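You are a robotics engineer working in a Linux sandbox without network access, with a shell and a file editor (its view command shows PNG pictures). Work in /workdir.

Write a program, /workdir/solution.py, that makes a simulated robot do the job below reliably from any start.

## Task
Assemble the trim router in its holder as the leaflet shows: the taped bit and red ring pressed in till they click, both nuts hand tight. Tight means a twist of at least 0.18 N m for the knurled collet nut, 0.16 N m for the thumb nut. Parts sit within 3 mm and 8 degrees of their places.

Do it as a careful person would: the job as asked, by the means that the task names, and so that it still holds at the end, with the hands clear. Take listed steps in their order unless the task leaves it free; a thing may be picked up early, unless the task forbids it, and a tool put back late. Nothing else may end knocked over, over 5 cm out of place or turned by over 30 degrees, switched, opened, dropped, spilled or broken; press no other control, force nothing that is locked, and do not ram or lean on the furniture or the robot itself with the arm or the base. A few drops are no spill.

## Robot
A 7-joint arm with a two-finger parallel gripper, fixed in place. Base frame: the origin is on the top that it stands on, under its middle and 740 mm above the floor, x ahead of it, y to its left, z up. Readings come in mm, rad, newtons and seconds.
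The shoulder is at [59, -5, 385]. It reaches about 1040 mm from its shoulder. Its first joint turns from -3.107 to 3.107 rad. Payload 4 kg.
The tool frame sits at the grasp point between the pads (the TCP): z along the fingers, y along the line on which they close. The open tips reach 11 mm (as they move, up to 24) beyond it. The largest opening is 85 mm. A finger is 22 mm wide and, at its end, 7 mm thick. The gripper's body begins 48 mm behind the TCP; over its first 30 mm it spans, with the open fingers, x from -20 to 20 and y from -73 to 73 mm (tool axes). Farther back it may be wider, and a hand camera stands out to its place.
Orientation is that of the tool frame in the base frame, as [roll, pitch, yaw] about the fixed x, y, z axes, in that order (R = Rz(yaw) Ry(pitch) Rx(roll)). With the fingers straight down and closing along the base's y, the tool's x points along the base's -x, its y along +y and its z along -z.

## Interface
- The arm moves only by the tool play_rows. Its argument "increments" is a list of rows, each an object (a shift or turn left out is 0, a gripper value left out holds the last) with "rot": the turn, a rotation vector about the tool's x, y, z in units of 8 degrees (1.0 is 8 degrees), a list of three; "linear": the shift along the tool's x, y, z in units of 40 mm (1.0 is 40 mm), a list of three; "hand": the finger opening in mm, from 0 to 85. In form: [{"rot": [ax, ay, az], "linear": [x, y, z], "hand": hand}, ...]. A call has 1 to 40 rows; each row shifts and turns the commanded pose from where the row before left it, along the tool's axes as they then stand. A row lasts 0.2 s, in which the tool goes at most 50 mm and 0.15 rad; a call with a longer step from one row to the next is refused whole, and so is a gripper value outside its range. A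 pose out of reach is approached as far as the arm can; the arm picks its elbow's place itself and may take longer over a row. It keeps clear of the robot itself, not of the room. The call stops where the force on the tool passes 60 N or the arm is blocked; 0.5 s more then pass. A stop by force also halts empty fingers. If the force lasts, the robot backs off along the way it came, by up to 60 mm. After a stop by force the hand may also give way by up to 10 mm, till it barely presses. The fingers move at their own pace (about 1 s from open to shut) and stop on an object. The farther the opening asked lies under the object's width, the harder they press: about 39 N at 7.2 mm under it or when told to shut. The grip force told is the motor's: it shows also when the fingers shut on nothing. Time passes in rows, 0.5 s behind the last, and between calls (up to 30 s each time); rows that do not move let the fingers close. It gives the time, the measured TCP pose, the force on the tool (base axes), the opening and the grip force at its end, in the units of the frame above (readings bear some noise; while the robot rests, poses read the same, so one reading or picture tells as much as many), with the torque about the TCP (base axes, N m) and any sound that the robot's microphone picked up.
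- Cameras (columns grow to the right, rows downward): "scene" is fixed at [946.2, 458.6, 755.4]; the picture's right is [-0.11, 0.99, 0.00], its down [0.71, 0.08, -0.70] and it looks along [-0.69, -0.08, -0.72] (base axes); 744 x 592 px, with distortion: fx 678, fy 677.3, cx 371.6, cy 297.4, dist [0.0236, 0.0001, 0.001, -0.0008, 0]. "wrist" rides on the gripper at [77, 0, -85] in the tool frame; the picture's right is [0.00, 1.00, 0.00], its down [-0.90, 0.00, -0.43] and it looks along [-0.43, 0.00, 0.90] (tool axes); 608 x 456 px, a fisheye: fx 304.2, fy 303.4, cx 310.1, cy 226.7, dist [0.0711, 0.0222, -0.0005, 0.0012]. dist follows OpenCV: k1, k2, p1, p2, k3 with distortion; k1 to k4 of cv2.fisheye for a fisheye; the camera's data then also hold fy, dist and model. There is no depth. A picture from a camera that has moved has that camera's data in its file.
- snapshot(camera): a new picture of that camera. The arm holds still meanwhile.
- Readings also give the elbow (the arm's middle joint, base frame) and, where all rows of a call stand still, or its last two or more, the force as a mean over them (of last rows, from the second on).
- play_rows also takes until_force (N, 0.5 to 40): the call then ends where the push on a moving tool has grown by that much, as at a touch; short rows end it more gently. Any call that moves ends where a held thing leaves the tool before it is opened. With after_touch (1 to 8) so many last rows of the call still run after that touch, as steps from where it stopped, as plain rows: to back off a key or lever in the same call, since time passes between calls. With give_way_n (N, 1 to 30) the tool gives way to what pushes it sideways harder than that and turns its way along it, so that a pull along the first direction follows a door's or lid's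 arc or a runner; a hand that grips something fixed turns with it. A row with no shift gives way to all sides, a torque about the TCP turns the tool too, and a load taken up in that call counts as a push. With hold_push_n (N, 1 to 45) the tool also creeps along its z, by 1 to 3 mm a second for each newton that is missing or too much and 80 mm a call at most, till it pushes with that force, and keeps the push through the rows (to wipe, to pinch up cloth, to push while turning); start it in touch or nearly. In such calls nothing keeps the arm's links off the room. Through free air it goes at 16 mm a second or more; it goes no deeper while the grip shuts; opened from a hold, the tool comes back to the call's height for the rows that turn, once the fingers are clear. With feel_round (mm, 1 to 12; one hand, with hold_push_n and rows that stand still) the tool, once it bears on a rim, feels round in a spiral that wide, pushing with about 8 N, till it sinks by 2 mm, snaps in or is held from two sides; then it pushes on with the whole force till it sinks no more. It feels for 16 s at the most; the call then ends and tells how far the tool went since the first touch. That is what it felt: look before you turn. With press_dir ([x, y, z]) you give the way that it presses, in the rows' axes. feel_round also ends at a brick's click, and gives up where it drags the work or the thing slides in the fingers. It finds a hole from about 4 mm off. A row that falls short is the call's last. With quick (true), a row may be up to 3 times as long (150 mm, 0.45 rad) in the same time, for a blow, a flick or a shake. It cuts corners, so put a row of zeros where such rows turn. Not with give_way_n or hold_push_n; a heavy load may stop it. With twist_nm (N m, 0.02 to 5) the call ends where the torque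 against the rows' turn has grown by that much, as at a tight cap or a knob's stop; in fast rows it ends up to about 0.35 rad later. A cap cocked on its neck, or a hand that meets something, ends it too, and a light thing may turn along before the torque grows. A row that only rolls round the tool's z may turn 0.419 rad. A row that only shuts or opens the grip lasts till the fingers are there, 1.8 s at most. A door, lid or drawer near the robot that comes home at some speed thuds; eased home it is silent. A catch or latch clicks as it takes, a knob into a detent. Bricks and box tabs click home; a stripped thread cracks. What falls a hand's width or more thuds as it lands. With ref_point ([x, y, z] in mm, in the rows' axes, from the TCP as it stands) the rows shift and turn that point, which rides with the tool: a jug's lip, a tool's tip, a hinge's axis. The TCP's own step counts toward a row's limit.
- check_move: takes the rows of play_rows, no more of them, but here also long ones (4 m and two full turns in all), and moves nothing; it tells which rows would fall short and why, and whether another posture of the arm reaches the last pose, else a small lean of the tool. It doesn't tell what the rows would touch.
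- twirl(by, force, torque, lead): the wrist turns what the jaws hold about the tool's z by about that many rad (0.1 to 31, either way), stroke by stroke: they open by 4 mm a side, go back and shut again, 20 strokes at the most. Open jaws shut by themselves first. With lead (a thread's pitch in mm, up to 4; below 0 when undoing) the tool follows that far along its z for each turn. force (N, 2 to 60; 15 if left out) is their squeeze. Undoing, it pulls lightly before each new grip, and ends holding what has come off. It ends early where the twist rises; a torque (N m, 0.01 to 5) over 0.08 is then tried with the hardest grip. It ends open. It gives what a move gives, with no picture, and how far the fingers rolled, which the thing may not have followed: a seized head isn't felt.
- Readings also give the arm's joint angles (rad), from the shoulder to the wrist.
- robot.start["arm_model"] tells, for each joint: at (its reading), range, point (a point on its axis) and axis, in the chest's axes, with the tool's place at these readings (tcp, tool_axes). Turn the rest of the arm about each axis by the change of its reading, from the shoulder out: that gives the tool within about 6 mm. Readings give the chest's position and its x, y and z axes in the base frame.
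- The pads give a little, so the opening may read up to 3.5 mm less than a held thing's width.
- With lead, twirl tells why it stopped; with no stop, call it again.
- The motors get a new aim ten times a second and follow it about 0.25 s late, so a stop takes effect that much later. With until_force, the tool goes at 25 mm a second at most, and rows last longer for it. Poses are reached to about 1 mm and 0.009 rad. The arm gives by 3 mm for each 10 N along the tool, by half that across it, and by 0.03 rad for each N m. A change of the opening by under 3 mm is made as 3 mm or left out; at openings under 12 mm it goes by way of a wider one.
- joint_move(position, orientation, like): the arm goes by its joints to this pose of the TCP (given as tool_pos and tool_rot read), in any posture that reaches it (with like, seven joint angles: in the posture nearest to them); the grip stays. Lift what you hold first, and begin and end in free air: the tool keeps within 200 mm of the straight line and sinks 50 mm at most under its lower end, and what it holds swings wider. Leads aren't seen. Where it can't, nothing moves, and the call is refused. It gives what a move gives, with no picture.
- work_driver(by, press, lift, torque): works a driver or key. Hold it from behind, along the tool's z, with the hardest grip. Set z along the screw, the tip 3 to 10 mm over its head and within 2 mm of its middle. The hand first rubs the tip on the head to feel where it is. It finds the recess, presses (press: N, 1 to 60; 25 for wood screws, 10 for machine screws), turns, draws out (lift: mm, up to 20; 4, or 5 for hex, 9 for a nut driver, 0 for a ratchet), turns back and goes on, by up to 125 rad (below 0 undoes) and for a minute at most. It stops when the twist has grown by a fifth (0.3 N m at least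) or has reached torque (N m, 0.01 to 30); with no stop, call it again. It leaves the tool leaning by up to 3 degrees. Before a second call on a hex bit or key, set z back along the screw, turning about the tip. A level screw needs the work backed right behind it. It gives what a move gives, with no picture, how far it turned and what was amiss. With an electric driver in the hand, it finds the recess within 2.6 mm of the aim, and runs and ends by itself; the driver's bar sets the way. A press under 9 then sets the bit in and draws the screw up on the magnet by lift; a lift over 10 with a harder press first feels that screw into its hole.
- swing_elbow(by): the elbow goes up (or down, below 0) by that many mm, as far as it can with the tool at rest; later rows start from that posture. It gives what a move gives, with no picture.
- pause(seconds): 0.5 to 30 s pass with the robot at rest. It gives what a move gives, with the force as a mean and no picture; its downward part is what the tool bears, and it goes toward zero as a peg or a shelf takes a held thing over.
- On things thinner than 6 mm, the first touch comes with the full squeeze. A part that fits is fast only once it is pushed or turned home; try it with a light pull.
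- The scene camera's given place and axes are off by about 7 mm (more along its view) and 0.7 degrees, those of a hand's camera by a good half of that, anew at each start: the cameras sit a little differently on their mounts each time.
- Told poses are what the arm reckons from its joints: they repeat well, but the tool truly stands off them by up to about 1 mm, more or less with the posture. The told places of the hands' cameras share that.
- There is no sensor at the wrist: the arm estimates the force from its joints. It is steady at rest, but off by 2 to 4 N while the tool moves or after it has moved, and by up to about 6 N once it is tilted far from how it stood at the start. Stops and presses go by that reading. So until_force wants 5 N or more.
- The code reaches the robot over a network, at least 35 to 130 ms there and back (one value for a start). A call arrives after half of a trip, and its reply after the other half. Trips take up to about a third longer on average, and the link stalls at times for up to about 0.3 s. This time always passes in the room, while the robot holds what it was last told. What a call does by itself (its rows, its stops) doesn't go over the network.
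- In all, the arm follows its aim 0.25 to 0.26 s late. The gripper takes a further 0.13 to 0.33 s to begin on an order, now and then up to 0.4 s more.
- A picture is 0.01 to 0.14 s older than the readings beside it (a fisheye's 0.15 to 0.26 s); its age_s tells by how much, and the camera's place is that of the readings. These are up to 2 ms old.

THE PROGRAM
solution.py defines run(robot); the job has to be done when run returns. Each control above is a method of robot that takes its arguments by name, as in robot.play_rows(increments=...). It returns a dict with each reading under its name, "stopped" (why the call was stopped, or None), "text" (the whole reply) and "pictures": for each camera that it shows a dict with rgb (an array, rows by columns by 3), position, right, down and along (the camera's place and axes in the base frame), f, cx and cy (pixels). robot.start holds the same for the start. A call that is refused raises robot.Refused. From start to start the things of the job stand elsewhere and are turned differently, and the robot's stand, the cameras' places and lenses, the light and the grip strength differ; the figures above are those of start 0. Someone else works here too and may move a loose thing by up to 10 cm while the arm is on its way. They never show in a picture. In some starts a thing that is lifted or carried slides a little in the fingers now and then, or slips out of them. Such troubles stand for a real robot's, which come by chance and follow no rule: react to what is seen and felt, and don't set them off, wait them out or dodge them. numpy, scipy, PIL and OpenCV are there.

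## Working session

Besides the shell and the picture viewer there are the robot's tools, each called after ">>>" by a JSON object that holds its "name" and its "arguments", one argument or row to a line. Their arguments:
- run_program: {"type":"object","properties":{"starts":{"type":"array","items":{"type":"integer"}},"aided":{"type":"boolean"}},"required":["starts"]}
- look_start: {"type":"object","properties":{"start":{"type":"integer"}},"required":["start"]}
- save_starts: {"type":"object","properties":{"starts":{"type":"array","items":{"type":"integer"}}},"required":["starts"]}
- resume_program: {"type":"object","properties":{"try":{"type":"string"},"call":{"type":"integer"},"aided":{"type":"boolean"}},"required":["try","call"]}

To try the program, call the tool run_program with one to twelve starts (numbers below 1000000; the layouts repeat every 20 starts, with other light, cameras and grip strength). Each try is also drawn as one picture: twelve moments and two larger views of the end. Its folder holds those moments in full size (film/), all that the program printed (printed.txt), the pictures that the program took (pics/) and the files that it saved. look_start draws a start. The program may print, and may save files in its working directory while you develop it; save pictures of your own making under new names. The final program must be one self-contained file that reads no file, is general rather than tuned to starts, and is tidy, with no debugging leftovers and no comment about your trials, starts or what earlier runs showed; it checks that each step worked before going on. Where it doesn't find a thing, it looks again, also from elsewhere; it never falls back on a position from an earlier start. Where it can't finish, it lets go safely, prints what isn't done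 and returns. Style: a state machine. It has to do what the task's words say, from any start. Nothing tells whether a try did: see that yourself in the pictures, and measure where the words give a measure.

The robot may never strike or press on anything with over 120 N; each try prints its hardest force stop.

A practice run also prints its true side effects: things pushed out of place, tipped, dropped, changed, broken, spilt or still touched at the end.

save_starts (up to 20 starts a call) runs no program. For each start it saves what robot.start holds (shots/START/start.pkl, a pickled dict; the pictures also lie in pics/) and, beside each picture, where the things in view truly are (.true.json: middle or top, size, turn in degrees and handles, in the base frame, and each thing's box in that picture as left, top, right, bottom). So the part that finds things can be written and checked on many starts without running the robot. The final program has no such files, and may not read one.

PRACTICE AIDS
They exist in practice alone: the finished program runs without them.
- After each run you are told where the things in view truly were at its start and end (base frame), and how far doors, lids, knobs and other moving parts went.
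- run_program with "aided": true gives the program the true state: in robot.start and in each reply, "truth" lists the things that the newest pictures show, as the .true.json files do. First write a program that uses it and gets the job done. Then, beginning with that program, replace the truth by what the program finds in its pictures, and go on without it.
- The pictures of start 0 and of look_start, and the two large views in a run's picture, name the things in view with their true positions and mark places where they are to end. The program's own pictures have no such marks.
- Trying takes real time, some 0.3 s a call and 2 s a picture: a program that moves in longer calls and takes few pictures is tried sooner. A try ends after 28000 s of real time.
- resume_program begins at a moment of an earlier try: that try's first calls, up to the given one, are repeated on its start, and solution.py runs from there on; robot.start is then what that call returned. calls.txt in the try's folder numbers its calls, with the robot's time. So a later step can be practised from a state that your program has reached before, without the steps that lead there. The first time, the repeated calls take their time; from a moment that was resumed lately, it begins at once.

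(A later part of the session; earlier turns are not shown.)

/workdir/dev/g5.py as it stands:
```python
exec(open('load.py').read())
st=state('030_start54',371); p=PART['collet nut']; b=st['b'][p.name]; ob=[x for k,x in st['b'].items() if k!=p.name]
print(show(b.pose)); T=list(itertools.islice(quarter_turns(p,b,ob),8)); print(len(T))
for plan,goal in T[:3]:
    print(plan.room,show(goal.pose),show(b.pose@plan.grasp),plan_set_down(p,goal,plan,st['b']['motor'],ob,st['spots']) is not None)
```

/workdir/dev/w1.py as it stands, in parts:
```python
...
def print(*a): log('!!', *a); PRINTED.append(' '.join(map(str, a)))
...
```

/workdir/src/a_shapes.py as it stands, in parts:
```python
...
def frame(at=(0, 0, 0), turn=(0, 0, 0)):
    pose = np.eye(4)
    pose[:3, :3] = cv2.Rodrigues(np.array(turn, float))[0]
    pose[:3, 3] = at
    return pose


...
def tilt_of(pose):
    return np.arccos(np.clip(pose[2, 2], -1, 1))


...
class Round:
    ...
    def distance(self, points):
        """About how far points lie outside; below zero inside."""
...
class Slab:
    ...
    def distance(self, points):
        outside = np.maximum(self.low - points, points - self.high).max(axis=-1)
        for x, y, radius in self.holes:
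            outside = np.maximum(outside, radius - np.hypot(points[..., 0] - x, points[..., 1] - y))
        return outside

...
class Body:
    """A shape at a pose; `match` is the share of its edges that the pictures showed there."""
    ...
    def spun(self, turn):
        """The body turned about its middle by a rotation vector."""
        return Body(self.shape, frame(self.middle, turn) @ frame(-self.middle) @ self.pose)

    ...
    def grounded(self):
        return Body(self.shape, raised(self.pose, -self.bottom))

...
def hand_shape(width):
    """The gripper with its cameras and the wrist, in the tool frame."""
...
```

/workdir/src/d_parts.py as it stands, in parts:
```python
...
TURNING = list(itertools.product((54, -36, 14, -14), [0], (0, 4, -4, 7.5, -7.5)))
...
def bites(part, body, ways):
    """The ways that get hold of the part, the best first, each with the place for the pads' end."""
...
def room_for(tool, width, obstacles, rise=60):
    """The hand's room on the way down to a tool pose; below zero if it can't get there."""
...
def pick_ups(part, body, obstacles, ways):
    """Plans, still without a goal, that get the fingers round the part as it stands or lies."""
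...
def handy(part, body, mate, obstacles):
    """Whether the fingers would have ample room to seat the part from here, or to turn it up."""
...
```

```bash
cd /workdir/dev; cat >> g5.py <<'E'
plan,level=T[0]; attitude = frame(-level.middle * (1, 1, 0)) @ level.grounded().pose
free=[s for s in st['spots'] if min(o.distance(s + 5 * Z) for o in ob) > p.shape.radius + 22]; print(len(st['spots']),len(free)); t0=time.time()
for spot in free[::8]:
    r=[]
    for yaw in np.arange(12)*np.pi/6:
        goal=frame(spot,Z*yaw)@attitude; ok=room_for(goal@plan.grasp,plan.opening,ob)>10
        r.append('.' if not ok else str(sum(handy(p,Body(p.shape,goal).spun(Z*y),st['b']['motor'],ob) for y in (-.15,0,.15))))
    print(spot[:2],''.join(r),end=' | ')
print(time.time()-t0)
g=Body(p.shape,frame(free[8])@attitude); print([(round(pl.room),round(np.degrees(tilt_of(g.pose@pl.grasp)))) for pl in pick_ups(p,g,ob,TURNING)], bites(p,g,TURNING)[:3])
print(Body(hand_shape(26),level.pose@plan.grasp).bottom)
E
python g5.py | tail -3
```

```text
[168.4  538.33] ............ | [218.4  513.33] ............ | [268.4  338.33] ............ | [268.4  663.33] ............ | [343.4  663.33] .......0.... | [393.4  613.33] ............ | [418.4  663.33] ....0..0.... | [468.4  338.33] ...3.0000... | [468.4  663.33] ...00.0..... | [518.4  413.33] ....0002.... | 11.679916858673096
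[] [(0.24434609527920614, 0.0, 0, array([218.28, 510.49,   4.17])), (-0.24434609527920614, 0.0, 0, array([218.28, 510.49,   4.17])), (0.24434609527920614, 0.0, 4, array([218.28, 510.49,   4.17]))]
3.2895924419435936
```

```bash
cd /workdir; ls; ls runs | tail -20; wc -l src/*; cat dev/mk.sh; cat dev/w1.py; cat dev/inj.py
```

```text
__pycache__
dev
kin.py
pics
runs
shots
solution.py
src
src_c5
start0
tab.py
027_start32
027_start33
027_start34
027_start36
027_start37
027_start38
027_start39
028_start41
028_start45
028_start47
028_start48
028_start50
028_start53
029_start47
030_start42
030_start43
030_start46
030_start49
030_start52
030_start54
  308 src/a_shapes.py
  524 src/b_seeing.py
  266 src/c_arm.py
  275 src/d_parts.py
  228 src/e_bench.py
  340 src/f_job.py
 1941 total
#!/bin/bash
# mk.sh files... [CK=run:n]
cd /workdir/dev; cat ../src/[a-y]_*.py devlib.py "$@" > ../solution.py
if [ -n "$CK" ]; then echo "null=None; true=True; false=False; CKN=${CK#*:}; CK=$(cat ../runs/${CK%:*}/ck_${CK#*:}.json)" >> ../solution.py; fi
python -m py_compile ../solution.py
NAMES = {'collet': 'brass collet', 'collet nut': 'knurled collet nut', 'bit': 'taped groove bit', 'collar': 'depth collar', 'base': 'trimmer base', 'sole plate': 'sole plate', 'ring': 'insert ring', 'fence': 'edge fence', 'thumb nut': 'thumb nut', 'motor': 'trimmer motor', 'block': 'shank block', 'rest': 'ribbed rest', 'leaflet': 'leaflet'}
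SHAPES = dict([('block', BLOCK), ('rest', REST), ('leaflet', LEAFLET), ('wall', WALL), ('stand', STAND), ('motor', MOTOR), ('holder', HOLDER)] + [(p.name, p.shape) for p in STEPS])
def tr(name):
    t = LOG['truth'].get(NAMES[name]); return t and f"T[{t['centre']} y{t['yaw']:.0f} t{t['tilt']}]"
def print(*a): log('!!', *a); PRINTED.append(' '.join(map(str, a)))
PRINTED = []
_best_fit = best_fit
def best_fit(*a, **k): LOG['fit'] = _best_fit(*a, **k); return LOG['fit']
def report(s, name):
    part = next(p for p in STEPS if p.name == name); body = LOG['fit']
    seat = min(seats(part, s.bench.things[part.mate]), key=lambda pose: norm(turn_of(inverse(pose) @ body.pose))); miss = body.middle - placed(seat, part.shape.middle)
    log(f"({norm(miss[:2]):.1f},z{miss[2]:.1f},a{np.degrees(norm(turn_of(inverse(seat) @ body.pose))):.0f},m{body.match:.2f})")
class DevJob(Job):
    def dump(s):
        import json
        b = s.bench; p = s.plan
        d = {'mount': s.arm.mount.tolist(), 'fitted': list(b.fitted), 'b': {k: x.pose.tolist() for k, x in b.things.items()}, 'load': s.arm.load and s.arm.load.pose.tolist(),
             'spots': [x.tolist() for x in b.spots], 'last': {k: x.tolist() for k, x in b.last_seen.items()}, 'fastened': bool(s.fastened), 'engaged': bool(s.engaged), 'disturbed': s.disturbed, 'p': p and [p.start.tolist(), p.approach.tolist(), None if p.grasp is None else p.grasp.tolist(), float(p.opening), float(p.room), p.goal.tolist(), p.final]}
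        return d
    def restore(s, d):
        b = s.bench; s.arm.mount = np.array(d['mount']); b.fitted = d['fitted']; s.todo = list(STEPS[len(b.fitted) - 1:]); s.fastened = d['fastened']; s.engaged = d.get('engaged', False); s.disturbed = d.get('disturbed', False); s.arm.open_side = bearing(np.array(d['b']['motor'])[:3, 3])
        b.things = {k: Body(SHAPES[k], np.array(p)) for k, p in d['b'].items()}; b.spots = [np.array(x) for x in d['spots']]
        b.last_seen = {k: np.array(x) for k, x in d.get('last', {}).items()}
        if d['load']: s.arm.load = Body(s.part.shape, np.array(d['load']))
        if d['p']: s.plan = Plan(*[np.array(x) if isinstance(x, list) else x for x in d['p']])
    def check_grip(s, *a, **k):
        before = s.arm.load.pose.copy(); n = len(LOG['shots']); s.expected = s.arm.held()
        try: return super().check_grip(*a, **k)
        finally: s.log_grip(before, n)
    def log_grip(s, before, n):
        LOG['shots'][n].update(load=before, part=s.part.name, mount=s.arm.mount, after=s.arm.load.pose.copy())
        held, expected = LOG['fit'], s.expected; t = LOG['truth'].get(NAMES[s.part.name]); R = s.arm.pose[:3, :3]
        if norm(held.middle - expected.middle) > 1.5 or held.match < 0.45 or (t and norm(np.array(t['centre']) - expected.middle) > 2): log(f"= grip {n} shift", (held.middle - expected.middle) @ R, f"pitch {np.degrees(turn_of(held.pose @ inverse(expected.pose)) @ R[:, 1]):.1f} m {held.match:.2f}", *(['true', ((np.array(t['centre']) - expected.middle) @ R).round(1), 't', t['tilt'], round(np.degrees(tilt_of(expected.pose)))] if t else []))
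def _wrap(state):
    def call(s):
        import json
        name = s.part.name if s.todo else ''; LOG['tag'] = f"{name} {state.value}"
        d = s.dump(); d['state'] = state.value; json.dump(d, open(f'ck_{s.robot.n}.json', 'w'))
        log(f"> {LOG['tag']} @{s.robot.n}"); n0 = s.robot.n
        try: out = getattr(Job, state.value)(s)
        except Setback:
            if state is State.INSPECT: report(s, name)
            log(tr(name)); raise
        if state is State.SURVEY: log('missing', set(SHAPES) - set(s.bench.things))
        if state is State.FIND and s.plan:
            b = s.bench.things[name]; t = LOG['truth'].get(NAMES[name]); e = norm(b.middle - t['centre']) if t else 0; tl = np.degrees(tilt_of(b.pose)); log(f"m{b.match:.2f}" + f" t{tl:.0f}/{t and t['tilt']}" * int(bool(t) and (abs(tl - t['tilt']) > 4 or (tl > 4 and name != 'bit'))) + f" z{b.bottom:.0f}" * int(b.bottom > 18) + f" ERR{e:.0f}" * int(e > 2) + f" r{s.plan.room:.0f}" * int(s.plan.room < 8) + f" l{180 - np.degrees(tilt_of(b.pose @ s.plan.approach)):.0f}" * (not s.plan.final))
        if state is State.INSPECT: report(s, name)
        if state is State.SEAT and s.robot.n - n0 > 6: log('CALLS', s.robot.n - n0)
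        return out
    return call
for _s in State: setattr(DevJob, _s.value, _wrap(_s))
def run(robot):
    import traceback
    j = DevJob(Spy(robot))
    try:
        if 'CK' in globals():
            j.restore(CK); j.robot.n = CKN; first = State(CK['state'] if CK['state'] not in ('pick', 'shove') else 'find')
            j.survey = lambda: first
        j.run()
    except Exception: log(traceback.format_exc()); PRINTED.append('CRASH')
    finally: save_shots(); _print(PRINTED[-1])

# ---- injected drops (development only)
_rng = np.random.default_rng()
_carry = DevJob.carry; _spy_get = Spy.__getattr__; INJ = {'k': None, 'done': set()}
def _inj_carry(s):
    name = s.part.name
    if name not in INJ['done'] and _rng.random() < P_DROP.get(name, 0.3): INJ['k'] = int(_rng.integers(1, 34))
    INJ['done'].add(name)
    try: return _carry(s)
    finally: INJ['k'] = None
DevJob.carry = _inj_carry
def _inj_get(s, name):
    call = _spy_get(s, name)
    def wrapped_call(**kw):
        rows = kw.get('increments', ())
        if INJ['k'] is None or len(rows) < 5: return call(**kw)
        if INJ['k'] >= len(rows) - 1: INJ['k'] -= len(rows) - 1; return call(**kw)
        k, INJ['k'] = INJ['k'], None
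        rows = [dict(r) for r in rows[:k + 2]] + [{}, {}]; rows[k - 1]['hand'] = min(85, s.last['gripper_width'] + 12)
        o = dict(call(increments=rows)); o['stopped'] = f"INJ z{o['tool_pos'][2]:.0f}"; return o
    return wrapped_call if name == 'play_rows' else call
Spy.__getattr__ = _inj_get
P_DROP = {'base': 0.5, 'sole plate': 0.4}
```

```bash
cd /workdir; cat src/a_shapes.py; cat src/c_arm.py
```

```text
"""Assembles the trim router in its holder, in the order of the leaflet.

The program knows the shapes of the parts and finds them by fitting their edges to
the pictures of the hand camera. A state machine takes each part through the same
round: find, pick up, carry, seat, fasten, inspect. Lengths are in mm, angles in rad,
poses are 4 x 4 matrices in the base frame unless said otherwise.
"""
import contextlib
import enum
import functools
import itertools
from dataclasses import dataclass, replace

import cv2
import numpy as np
from scipy.spatial.transform import Rotation

X, Y, Z = np.eye(3)
DEGREE = np.pi / 180


# ------------------------------------------------------------------------ poses

def frame(at=(0, 0, 0), turn=(0, 0, 0)):
    pose = np.eye(4)
    pose[:3, :3] = cv2.Rodrigues(np.array(turn, float))[0]
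    pose[:3, 3] = at
    return pose


def turned(axis, angle):
    return frame(turn=np.multiply(axis, angle))


def raised(pose, height):
    return frame(Z * height) @ pose


def inverse(pose):
    return np.linalg.inv(pose)


def placed(pose, points):
    return np.asarray(points, float) @ pose[:3, :3].T + pose[:3, 3]


def turn_of(pose):
    return Rotation.from_matrix(pose[:3, :3]).as_rotvec()


def yaw_of(pose):
    return np.arctan2(pose[1, 0], pose[0, 0])


def tilt_of(pose):
    return np.arccos(np.clip(pose[2, 2], -1, 1))


def wrapped(angle):
    return (angle + np.pi) % (2 * np.pi) - np.pi


def norm(vectors):
    return np.linalg.norm(vectors, axis=-1)


# ----------------------------------------------------------------------- shapes

def line_edge(start, end, step):
    start, end = np.asarray(start, float), np.asarray(end, float)
    length = norm(end - start)
    count = max(2, int(length / step))
    share = (np.arange(count)[:, None] + 1) / (count + 1)
    return start + share * (end - start), np.tile((end - start) / length, (count, 1))


def circle_edge(x, y, z, radius, step):
    angle = np.linspace(0, 2 * np.pi, max(10, int(2 * np.pi * radius / step)), endpoint=False)
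    cos, sin, one = np.cos(angle), np.sin(angle), np.ones(len(angle))
    return np.c_[x + radius * cos, y + radius * sin, z * one], np.c_[-sin, cos, 0 * one]


class Round:
    """A turned solid, given by (z, radius) pairs, with a bore and a slit toward -y."""

    def __init__(self, *outline, at=(0, 0), bore=0.0, slit=0.0, blunt=()):
        self.z, self.radius = np.array(outline, float).T
        self.at, self.bore, self.slit, self.blunt = np.array(at, float), bore, slit, blunt

    def distance(self, points):
        """About how far points lie outside; below zero inside."""
        x, y, z = points[..., 0] - self.at[0], points[..., 1] - self.at[1], points[..., 2]
        radius = np.hypot(x, y)
        outside = np.maximum(radius - np.interp(z, self.z, self.radius),
                             np.maximum(self.z[0] - z, z - self.z[-1]))
        if self.bore:
            outside = np.maximum(outside, self.bore - radius)
        if self.slit:
            outside = np.maximum(outside, -y * self.slit - np.abs(x))
        return outside

    def edges(self, eye, step):
        rims = [(z, r) for z, r in zip(self.z, self.radius) if r and z not in self.blunt]
        rims += [(z, self.bore) for z in self.z[[0, -1]] if self.bore]
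        found = [circle_edge(*self.at, z, r, step) for z, r in rims]
        away = eye[:2] - self.at
        for i in range(len(self.z) - 1):
            z, r = self.z[i:i + 2], self.radius[i:i + 2]
            cos = (r[0] + (r[1] - r[0]) / (z[1] - z[0]) * (eye[2] - z[0])) / max(norm(away), 1e-6)
            if abs(cos) < 1 and z[1] - z[0] > 2.5:
                for angle in np.arctan2(away[1], away[0]) + np.array([-1, 1]) * np.arccos(cos):
                    ends = np.c_[self.at + np.outer(r, [np.cos(angle), np.sin(angle)]), z]
                    found.append(line_edge(*ends, step))
        if self.slit:
            solid = [np.abs(p[:, 0] - self.at[0]) > (self.at[1] - p[:, 1]) * self.slit
                     for p, _ in found]
            found = [(p[keep], t[keep]) for (p, t), keep in zip(found, solid)]
            for side in (-self.slit, self.slit):
                corners = [np.r_[self.at + r * np.array([side, -1]) / np.hypot(side, 1), z]
                           for r, z in ((self.bore, self.z[0]), (self.bore, self.z[-1]),
                                        (self.radius[-1], self.z[-1]), (self.radius[0], self.z[0]))]
                found += [line_edge(corners[i - 1], corners[i], step / 2) for i in range(4)]
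        return found

    def skin(self, step):
        levels = np.linspace(self.z[0], self.z[-1], 2 + int((self.z[-1] - self.z[0]) / step))
        rings = [(z, np.interp(z, self.z, self.radius)) for z in levels]
        rings += [(z, (r + self.bore) / 2) for z, r in zip(self.z[[0, -1]], self.radius[[0, -1]])]
        return np.vstack([circle_edge(*self.at, z, r, step)[0] for z, r in rings])


class Slab:
    """A box, given by its ranges along x, y and z, with (x, y, radius) holes along z."""

    def __init__(self, x, y, z, holes=(), sharp=True):
        self.low, self.high = np.sort(np.array([x, y, z], float)).T
        self.holes, self.sharp = holes, sharp

    def distance(self, points):
        outside = np.maximum(self.low - points, points - self.high).max(axis=-1)
        for x, y, radius in self.holes:
            outside = np.maximum(outside, radius - np.hypot(points[..., 0] - x, points[..., 1] - y))
        return outside

    def edges(self, eye, step):
        if not self.sharp:
            return []
        corners = np.array(list(itertools.product(*zip(self.low, self.high))))
        found = [line_edge(corners[i], corners[i + bit], step)
                 for i in range(8) for bit in (1, 2, 4) if not i & bit]
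        face = self.high[2] if eye[2] > self.high[2] else self.low[2]
        return found + [circle_edge(x, y, face, radius, step * 0.7) for x, y, radius in self.holes]

    def skin(self, step):
        lines = [np.linspace(a, b, 2 + int((b - a) / step)) for a, b in zip(self.low, self.high)]
        grid = np.stack(np.meshgrid(*lines), axis=-1).reshape(-1, 3)
        return grid[((grid == self.low) | (grid == self.high)).any(axis=1)]


class Shape:
    """A union of solids. The first `painted` of them have the colour `paint`.

    `rests` are the turns, in degrees about x and y, in which it may come to rest.
    """

    def __init__(self, *solids, paint=None, painted=1, rests=((0, 0),), step=9):
        self.solids, self.paint, self.painted, self.rests = solids, paint, painted, rests
        self.skin = np.vstack([solid.skin(step) for solid in solids])
        self.middle = (self.skin.min(axis=0) + self.skin.max(axis=0)) / 2
        self.radius = norm(self.skin - self.middle).max()
        self.face = solids[0].skin(step).mean(axis=0)

    def coat(self):
        """The painted solids alone."""
        return Shape(*self.solids[:self.painted], step=4)

    def attitudes(self):
        """The poses in which it may lie on the table, the one that it is laid out in first."""
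        return [Body(self, frame(turn=np.r_[rest, 0] * DEGREE)).grounded().pose
                for rest in self.rests]

    def distance(self, points):
        return np.min([solid.distance(points) for solid in self.solids], axis=0)

    def edges(self, eye, step):
        """Points and tangents of the edges and outlines that an eye at this place may see."""
        found = [edge for solid in self.solids for edge in solid.edges(eye, step)]
        return np.vstack([points for points, _ in found]), np.vstack([way for _, way in found])


@dataclass(eq=False)
class Body:
    """A shape at a pose; `match` is the share of its edges that the pictures showed there."""
    shape: Shape
    pose: np.ndarray
    match: float = 0.0

    @property
    def middle(self):
        return placed(self.pose, self.shape.middle)

    @property
    def skin(self):
        return placed(self.pose, self.shape.skin)

    @property
    def top(self):
        return self.skin[:, 2].max()

    @property
    def bottom(self):
        return self.skin[:, 2].min()

    def distance(self, points):
        return self.shape.distance(placed(inverse(self.pose), points))

    def spun(self, turn):
        """The body turned about its middle by a rotation vector."""
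        return Body(self.shape, frame(self.middle, turn) @ frame(-self.middle) @ self.pose)

    def levelled(self, tilt=None):
        """The body turned to this tilt, or else to the nearest in which it can rest by itself."""
        now, hinge = tilt_of(self.pose), np.cross(Z, self.pose[:3, 2])
        if tilt is None:
            tilt = min(map(tilt_of, self.shape.attitudes), key=lambda rest: abs(rest - now))
        return self.spun(hinge / max(norm(hinge), 1e-9) * (tilt - now))

    def grounded(self):
        return Body(self.shape, raised(self.pose, -self.bottom))

    @property
    def askew(self):
        return abs(tilt_of(self.pose) - tilt_of(self.levelled().pose)) > 5 * DEGREE

    def gap(self, others, floor=0.0):
        """The least distance to the other bodies and to a floor, told up to 30 mm."""
        skin = self.skin
        least = min(30.0, skin[:, 2].min() - floor)
        for other in others:
            near = norm(skin - other.middle) < other.shape.radius + least
            if near.any():
                least = min(least, other.distance(skin[near]).min(),
                            self.distance(other.skin).min())
        return least


def tip_reach(width):
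    """How far the finger tips stand beyond the TCP at this opening."""
    return np.sqrt(57.5 ** 2 - (width / 2 - 5.5) ** 2) - 32.8


@functools.lru_cache(maxsize=None)
def hand_shape(width):
    """The gripper with its cameras and the wrist, in the tool frame."""
    tip, half = tip_reach(width), width / 2
    solids = [Slab((-20, 20), (-40, 40), (-92, -48)), Round((-310, 45), (-88, 45)),
              Slab((45, 108), (-18, 18), (-125, -84)), Slab((-62, -40), (-22, 22), (-126, -86)),
              Slab((40, 82), (-47, 47), (-178, -138))]
    for side in (-1, 1):
        solids += [Slab((-11, 11), side * (half + np.array([0, 7.5])), (tip - 38, tip)),
                   Slab((-9, 9), side * (half + np.array([5, 13])), (tip - 38, tip - 12)),
                   Slab((-19, 19), side * (half + np.array([0, 20])), (tip - 55, tip - 34)),
                   Slab((-20, 20), side * np.array([max(half - 8, 0), max(half + 32, 65)]),
                        (-92, tip - 42 if half > 30 else tip - 52))]
    return Shape(*solids)


PIN_HOLES = ((-42, 19), (-42, -19), (38, 20), (38, -20), (38, 0))
ROLLING = ((0, 0), (0, 90), (0, 180))

HOLDER = Shape(Slab((-55, 55), (-55, 55), (0, 35),
                    [(x, y, 3.75) for x in (-44, 44) for y in (-44, 44)]), paint="wood")
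MOTOR = Shape(Slab((-30, 30), (-30, 30), (6, 81), sharp=False),
              Round((81.2, 25), (132, 25), (137, 22), blunt=[132]),
              Round((137.1, 8.5), (162, 8.5), bore=6.25),
              Slab((-2.5, 2.5), (-28, -24.8), (81.2, 126.2)), paint="blue")
RIB = Shape(MOTOR.solids[3])
COLLET = Shape(Round((0, 5.75), (23.3, 5.75), bore=4.05), paint="brass", rests=ROLLING[:2])
COLLET_NUT = Shape(Round((0, 12.8), (15, 12.8), bore=8.8, blunt=[15]),
                   Round((15, 12.8), (18.3, 12.8), bore=4.6, blunt=[15]),
                   paint="black", painted=2, rests=ROLLING)
BIT = Shape(Round((29, 5.6), (31, 6.8), (39.3, 6.8), (46, 0), blunt=[31]),
            Round((0, 2.7), (1.5, 3.75), (25.5, 3.75), blunt=[1.5]),
            Round((25.5, 3.2), (29, 3.2), blunt=[25.5, 29]), paint="red", rests=[(0, 84.3)])
COLLAR = Shape(Round((0, 29.55), (13.8, 29.55), bore=25.4, slit=0.135), paint="orange")
BASE = Shape(Slab((-51, 51), (-29, 29), (80, 86), [(-15.2, 0, 12)]),
             Round((0, 29.5), (34, 29.5), at=(-15.2, 0), bore=25.4, slit=0.135),
             Round((34, 29.3), (80, 29.3), at=(-15.2, 0), bore=25.4, slit=2, blunt=[34, 80]),
             *[Round((86, 3), (top - 1, 3), (top, 2), at=at, blunt=[86, top - 1])
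               for at, top in zip(PIN_HOLES, (91.6, 91.6, 101, 101, 118))],
             paint="steel", painted=3, rests=[(0, 0), (90, 0), (-90, 0), (0, -85.5), (0, 65.4)])
PLATE = Shape(Slab((-51, 51), (-29, 29), (0, 6),
                   [(-15.1, 0, 16.1)] + [(x, y, 3.5) for x, y in PIN_HOLES]), paint="black")
RING = Shape(Round((0, 15.5), (6, 15.5), bore=8.9), paint="red")
FENCE = Shape(Slab((-12, 12), (-45, 45), (0, 14), [(0, y, 3.5) for y in (-20, 0, 20)]),
              paint="steel", rests=ROLLING[:2])
THUMB_NUT = Shape(Round((5, 13.5), (16, 13.5), bore=3.05), Round((0, 8), (5, 8), bore=3.05),
                  paint="brass", painted=2, rests=ROLLING)
BLOCK = Shape(Slab((-50, 50), (-20, 20), (0, 18), [(-25, 0, 4.4), (25, 0, 6.3)]), paint="wood")
STAND = Shape(Slab((-120, 120), (-150, 230), (0, 105)), Round((0, 50), (450, 50), at=(60, 0)),
              Round((0, 40), (900, 40), at=(-70, 178)), step=40)
REST = Shape(Slab((-85, 85), (-20, 20), (0, 16)), paint="wood")
LEAFLET_SLOPE = 0.572
LEAFLET = Shape(*[Slab((-212, 212), (LEAFLET_SLOPE * z - 2, 195), (z, z + 15))
                  for z in range(0, 265, 15)], step=40)
WALL = Shape(Slab((-900, 500), (0, 100), (0, 900)), step=200)


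# -------------------------------------------------------------------------- arm

SHOULDER = np.array([60.0, 0.0, 385.0])
UPPER_ARM, FOREARM, HAND = 421.0, 314.5, 309.5
FULL_REACH = 722.0
MOST_BEND = 1.85
HEADROOM = 118.0
CAMERA = (77, 0, -85)


class Setback(Exception):
    """Something did not go as planned."""
    weight = 1


class Impasse(Setback):
    """A long search was in vain; it is not tried as often as other things."""
    weight = 5


class NoWay(Setback):
    """The hand did not set out, as it would not get there."""


def tool_pose(at, heading, lean=(0, 0, 0)):
    """The tool pointing down with its camera toward `heading`, then leant by a rotation vector."""
    return frame(at, lean) @ turned(Z, heading) @ turned(X, np.pi)


def bearing(point):
    return np.arctan2(point[1] - SHOULDER[1], point[0] - SHOULDER[0])


def stance_of(pose):
    """A tool pose as the wrist's bearing, radius and height, the lean about x and y, the roll."""
    wrist = placed(pose, -HAND * Z)
    axis = np.cross(-Z, pose[:3, 2])
    lean = axis * np.arctan2(norm(axis), -pose[2, 2]) / max(norm(axis), 1e-9)
    roll = wrapped(yaw_of(frame(turn=-lean) @ pose) - bearing(wrist))
    return np.array([bearing(wrist), norm((wrist - SHOULDER)[:2]), wrist[2], *lean[:2], roll])


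def pose_of(stance):
    azimuth, radius, height, *lean, roll = stance
    wrist = (SHOULDER[0] + radius * np.cos(azimuth), SHOULDER[1] + radius * np.sin(azimuth), height)
    return tool_pose(wrist, azimuth + roll, (*lean, 0)) @ frame(HAND * Z)


def wrist_bend(pose):
    """The wrist's bend, positive toward the shoulder, and its hinge, with the elbow up."""
    wrist = placed(pose, -HAND * Z) - SHOULDER
    reach, side = norm(wrist), np.cross(Z, wrist) / norm(wrist[:2])
    rise = np.arccos(min(1, (UPPER_ARM ** 2 + reach ** 2 - FOREARM ** 2) / (2 * UPPER_ARM * reach)))
    forearm = wrist - placed(turned(side, -rise), wrist * UPPER_ARM / reach)
    hinge = np.cross(forearm, pose[:3, 2])
    sine = np.copysign(norm(hinge) + 1e-9, hinge @ side)
    return np.arctan2(sine, forearm @ pose[:3, 2]), hinge / sine


def reachable(pose, least_bend=-MOST_BEND):
    """Whether the arm takes this tool pose well inside its joint ranges."""
    wrist = placed(pose, -HAND * Z) - SHOULDER
    if not 249 < norm(wrist) <= FULL_REACH or norm(wrist[:2]) < 170:
        return False
    bend, hinge = wrist_bend(pose)
    return (least_bend < bend < MOST_BEND and abs(stance_of(pose)[5]) < 2.8
            and -hinge @ pose[:3, 1] > np.cos(2.8))


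def eased(pose):
    """The pose, turned about the wrist if that would be bent too far."""
    (bend, hinge), wrist = wrist_bend(pose), placed(pose, -HAND * Z)
    return frame(wrist, hinge * min(0, MOST_BEND + 0.05 - bend)) @ frame(-wrist) @ pose


def route(poses, step=48.0, turn=0.14):
    """Poses in short steps on the straight ways from each of these poses to the next."""
    for start, goal in itertools.pairwise(poses):
        shift, swing = goal[:3, 3] - start[:3, 3], turn_of(inverse(start) @ goal)
        count = int(max(norm(shift) / step, norm(swing) / turn)) + 1
        for share in np.arange(1, count + 1) / count:
            yield frame(shift * share) @ start @ frame(turn=swing * share)


def sweep(start, goal):
    """Poses on the way from one stance to another, drawn in where the arm is too short."""
    change = goal - start
    length = (norm(change[:3] * (max(start[1], goal[1]), 1, 1)) + HAND * norm(change[3:5])) / 40
    count = int(max(length, (abs(change[0] + change[5]) + norm(change[3:5])) / 0.13)) + 1
    stances = start + np.outer(np.arange(1, count + 1) / count, change)
    longest = np.sqrt(np.maximum((FULL_REACH + 2) ** 2 - (stances[:, 2] - SHOULDER[2]) ** 2, 0))
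    stances[:, 1] = np.minimum(stances[:, 1], longest)
    return [eased(pose_of(stance)) for stance in [*stances, stances[-1]]]


class Arm:
    """Moves the tool and knows what it holds.

    `load` is a body in the tool frame, or None; `open_side` is a bearing with free air above it.
    """

    def __init__(self, robot):
        self.robot, self.mount, self.load, self.clicks = robot, np.eye(4), None, 0
        self.note(robot.start)
        self.open_side = bearing(self.pose[:3, 3])

    def note(self, reply):
        self.reply = reply
        self.pose = frame(reply["tool_pos"],
                          Rotation.from_euler("xyz", reply["tool_rot"]).as_rotvec())
        self.aim = self.pose
        self.width, self.joints = reply["gripper_width"], reply["joint angles"]
        self.force = np.array(reply.get("mean force", reply["ft_force"]))
        self.clicks += any(sound in str(reply.get("heard")) for sound in ("snap", "click"))
        return reply["stopped"]

    def grips(self, width):
        return self.reply["finger_force"] > 8 and abs(self.width - width) < 3.5

    def hand(self, pose=None, width=None):
        return Body(hand_shape(round(self.width if width is None else width)),
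                    self.pose if pose is None else pose)

    def held(self, pose=None):
        return Body(self.load.shape, (self.pose if pose is None else pose) @ self.load.pose)

    def gap(self, pose, obstacles, floor=0):
        """How much room the hand and its load have at this pose."""
        bodies = [self.hand(pose)] + ([self.held(pose)] if self.load else [])
        return min(body.gap(obstacles, floor) for body in bodies)

    def clear(self, poses, obstacles, room, floor=0):
        return all(self.gap(pose, obstacles, floor) > room for pose in route(poses, 22))

    def play(self, poses, step=48.0, **options):
        """Goes through these poses and comes to rest. Returns why it was stopped, or None.

        Rows count from the commanded pose, round which the readings scatter; `aim` follows it.
        """
        way = [self.aim, *route([self.aim, *poses], step), poses[-1]]
        rows = [{"linear": (move[:3, 3].round(4) / 40).tolist(),
                 "rot": (turn_of(move).round(7) / (8 * DEGREE)).tolist()}
                for move in (inverse(a) @ b for a, b in itertools.pairwise(way))]
        for first in range(0, len(rows), 40):
            stopped = self.note(self.robot.play_rows(increments=rows[first:first + 40], **options))
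            if stopped:
                return stopped
        miss = inverse(poses[-1]) @ self.pose
        if norm(miss[:3, 3]) < 1.6 and norm(turn_of(miss)) < 0.015:
            self.aim = poses[-1] @ frame(0.3 * miss[:3, 3], 0.3 * turn_of(miss))
        return None

    def follow(self, poses, step=48.0):
        """Goes through these poses in free air."""
        stopped = self.play(poses, step)
        miss = inverse(poses[-1]) @ self.pose
        if stopped or (self.load and self.reply["finger_force"] < 3):
            raise Setback(f"the move ended early ({stopped or 'the grip went slack'})")
        if norm(miss[:3, 3]) > 10 or norm(turn_of(miss)) > 0.08:
            raise Setback("the arm fell short")

    def go(self, goal, step=45.0):
        self.follow([goal], step)

    def cruise(self, poses, step=48.0):
        """Follows a long way. A leaning tool draws the elbow aside, so it goes in stages."""
        leans = any(pose[2, 2] > -np.cos(32 * DEGREE) for pose in poses)
        stage = 9 if leans else len(poses)
        for first in range(0, len(poses), stage):
            self.raise_elbow(70 if leans else 140)
            self.follow(poses[first:first + stage], step)

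    def raise_elbow(self, slack):
        side = np.cross(Z, placed(self.pose, -HAND * Z) - SHOULDER)
        if abs((self.reply["elbow"] - SHOULDER) @ side) > slack * norm(side):
            self.note(self.robot.swing_elbow(by=200))

    def rise(self, level):
        """Goes straight up till the hand and its load are above this level."""
        bottom = (self.held() if self.load else self.hand()).bottom
        if bottom < level:
            self.go(raised(self.aim, level - bottom), 30)

    def stance(self):
        """The present stance, with the roll counted on as the last joint counts it."""
        stance = stance_of(self.pose)
        if abs(stance[5]) > 2.5 and abs(self.joints[6]) > 1.5:
            stance[5] = self.joints[6] + wrapped(stance[5] - self.joints[6])
        return stance

    def way_to(self, goal, obstacles):
        """The lowest way to the goal that keeps well clear of the obstacles."""
        start, end = self.stance(), stance_of(goal)
        rooms = np.array([self.gap(pose, obstacles) - 2.5 for pose in (self.pose, goal)])
        floor = HEADROOM if norm((goal - self.pose)[:2, 3]) > 130 and not self.load else 0
        heights = [0, *np.arange(min(start[2], end[2]) + 15, 760, 15 if self.load else 30)]
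        for margin, height in itertools.product((16, 8, 3), heights):
            room = np.minimum(rooms, margin)
            above = [np.r_[s[:2], max(s[2], height), s[3:]] for s in (start, end)]
            up, over, down = (sweep(*ends) for ends in itertools.pairwise([start, *above, end]))
            if (self.clear([up[-1], *over], obstacles, margin if height else min(room), floor)
                    and self.clear([self.pose, *up], obstacles, room[0])
                    and self.clear([over[-1], *down], obstacles, room[1])):
                return up + over + down
        raise NoWay("there is no clear way")

    def skim(self, goal, obstacles):
        """Carries the load low over the table toward a high goal, as far as that way is free."""
        start, end = self.stance(), stance_of(goal)
        room = min(self.gap(self.pose, obstacles) - 2.5, 12)
        for share, lift in itertools.product(np.arange(0.8, 0.15, -0.1), (0, 12)):
            up = start + (0, 0, lift, 0, 0, 0)
            near = np.r_[up[:2] + share * (end - start)[:2], up[2:5], end[5]]
            way, above = sweep(up, near), pose_of(np.r_[near[:2], end[2], near[3:]])
            if (self.clear([way[-1], above], obstacles, 19) and all(map(reachable, way))
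                    and self.clear([self.pose, pose_of(up), *way], obstacles, room)):
                return self.cruise([pose_of(up), *way], 24)
        return None

    def travel(self, goal, obstacles):
        """Goes to the goal through free air, after mending the arm's posture if need be."""
        self.raise_elbow(140)
        if abs(self.joints[4]) > np.pi / 2 or abs(self.joints[6]) > 3:
            self.unflip_wrist(obstacles)
        self.cruise(self.way_to(goal, obstacles))

    def unflip_wrist(self, obstacles):
        """Turns the wrist the right way round again, high above the bench."""
        if abs(self.joints[6]) > 2.4:
            self.play([self.aim @ turned(Z, np.copysign(1, self.joints[6]))])
        stance = np.r_[self.open_side, 480, 690, 0, 0, stance_of(self.pose)[5]]
        self.play(self.way_to(pose_of(stance), obstacles))
        for roll in (0, 0.5, -0.5, 1, -1, 1.5, -1.5, 2, -2):
            pose = pose_of(np.r_[stance[:5], roll])
            with contextlib.suppress(self.robot.Refused):
                return self.note(self.robot.joint_move(
                    position=pose[:3, 3].tolist(),
                    orientation=Rotation.from_matrix(pose[:3, :3]).as_euler("xyz").tolist(),
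                    like=[float(self.open_side), 0.42, 0, 1.39, 0, 1.33, roll]))
        return None

    def feel(self, goal, force=6.0, step=4.0):
        """Goes slowly toward the goal and tells whether it touched something on the way."""
        stopped = self.play([goal], step, until_force=force)
        if self.load and self.reply["finger_force"] < 3:
            raise Setback("the part slipped out of the fingers")
        return bool(stopped)

    def push(self, depth):
        """Sets the commanded pose deeper along the tool; the arm's give turns that into force."""
        aim = self.aim @ frame(Z * depth)
        stopped = self.note(self.robot.play_rows(increments=[{"linear": [0, 0, depth / 40]}, {}]))
        if not stopped:
            self.aim = aim

    def set_hand(self, width):
        if abs(width - self.width) > 1:
            aim = self.aim
            self.note(self.robot.play_rows(increments=[{"hand": float(np.clip(width, 0, 85))}]))
            self.aim = aim

    def shot(self):
        picture = self.robot.snapshot(camera="wrist")["pictures"]["wrist"]
        return Shot(picture, self.mount, self.hand())
```

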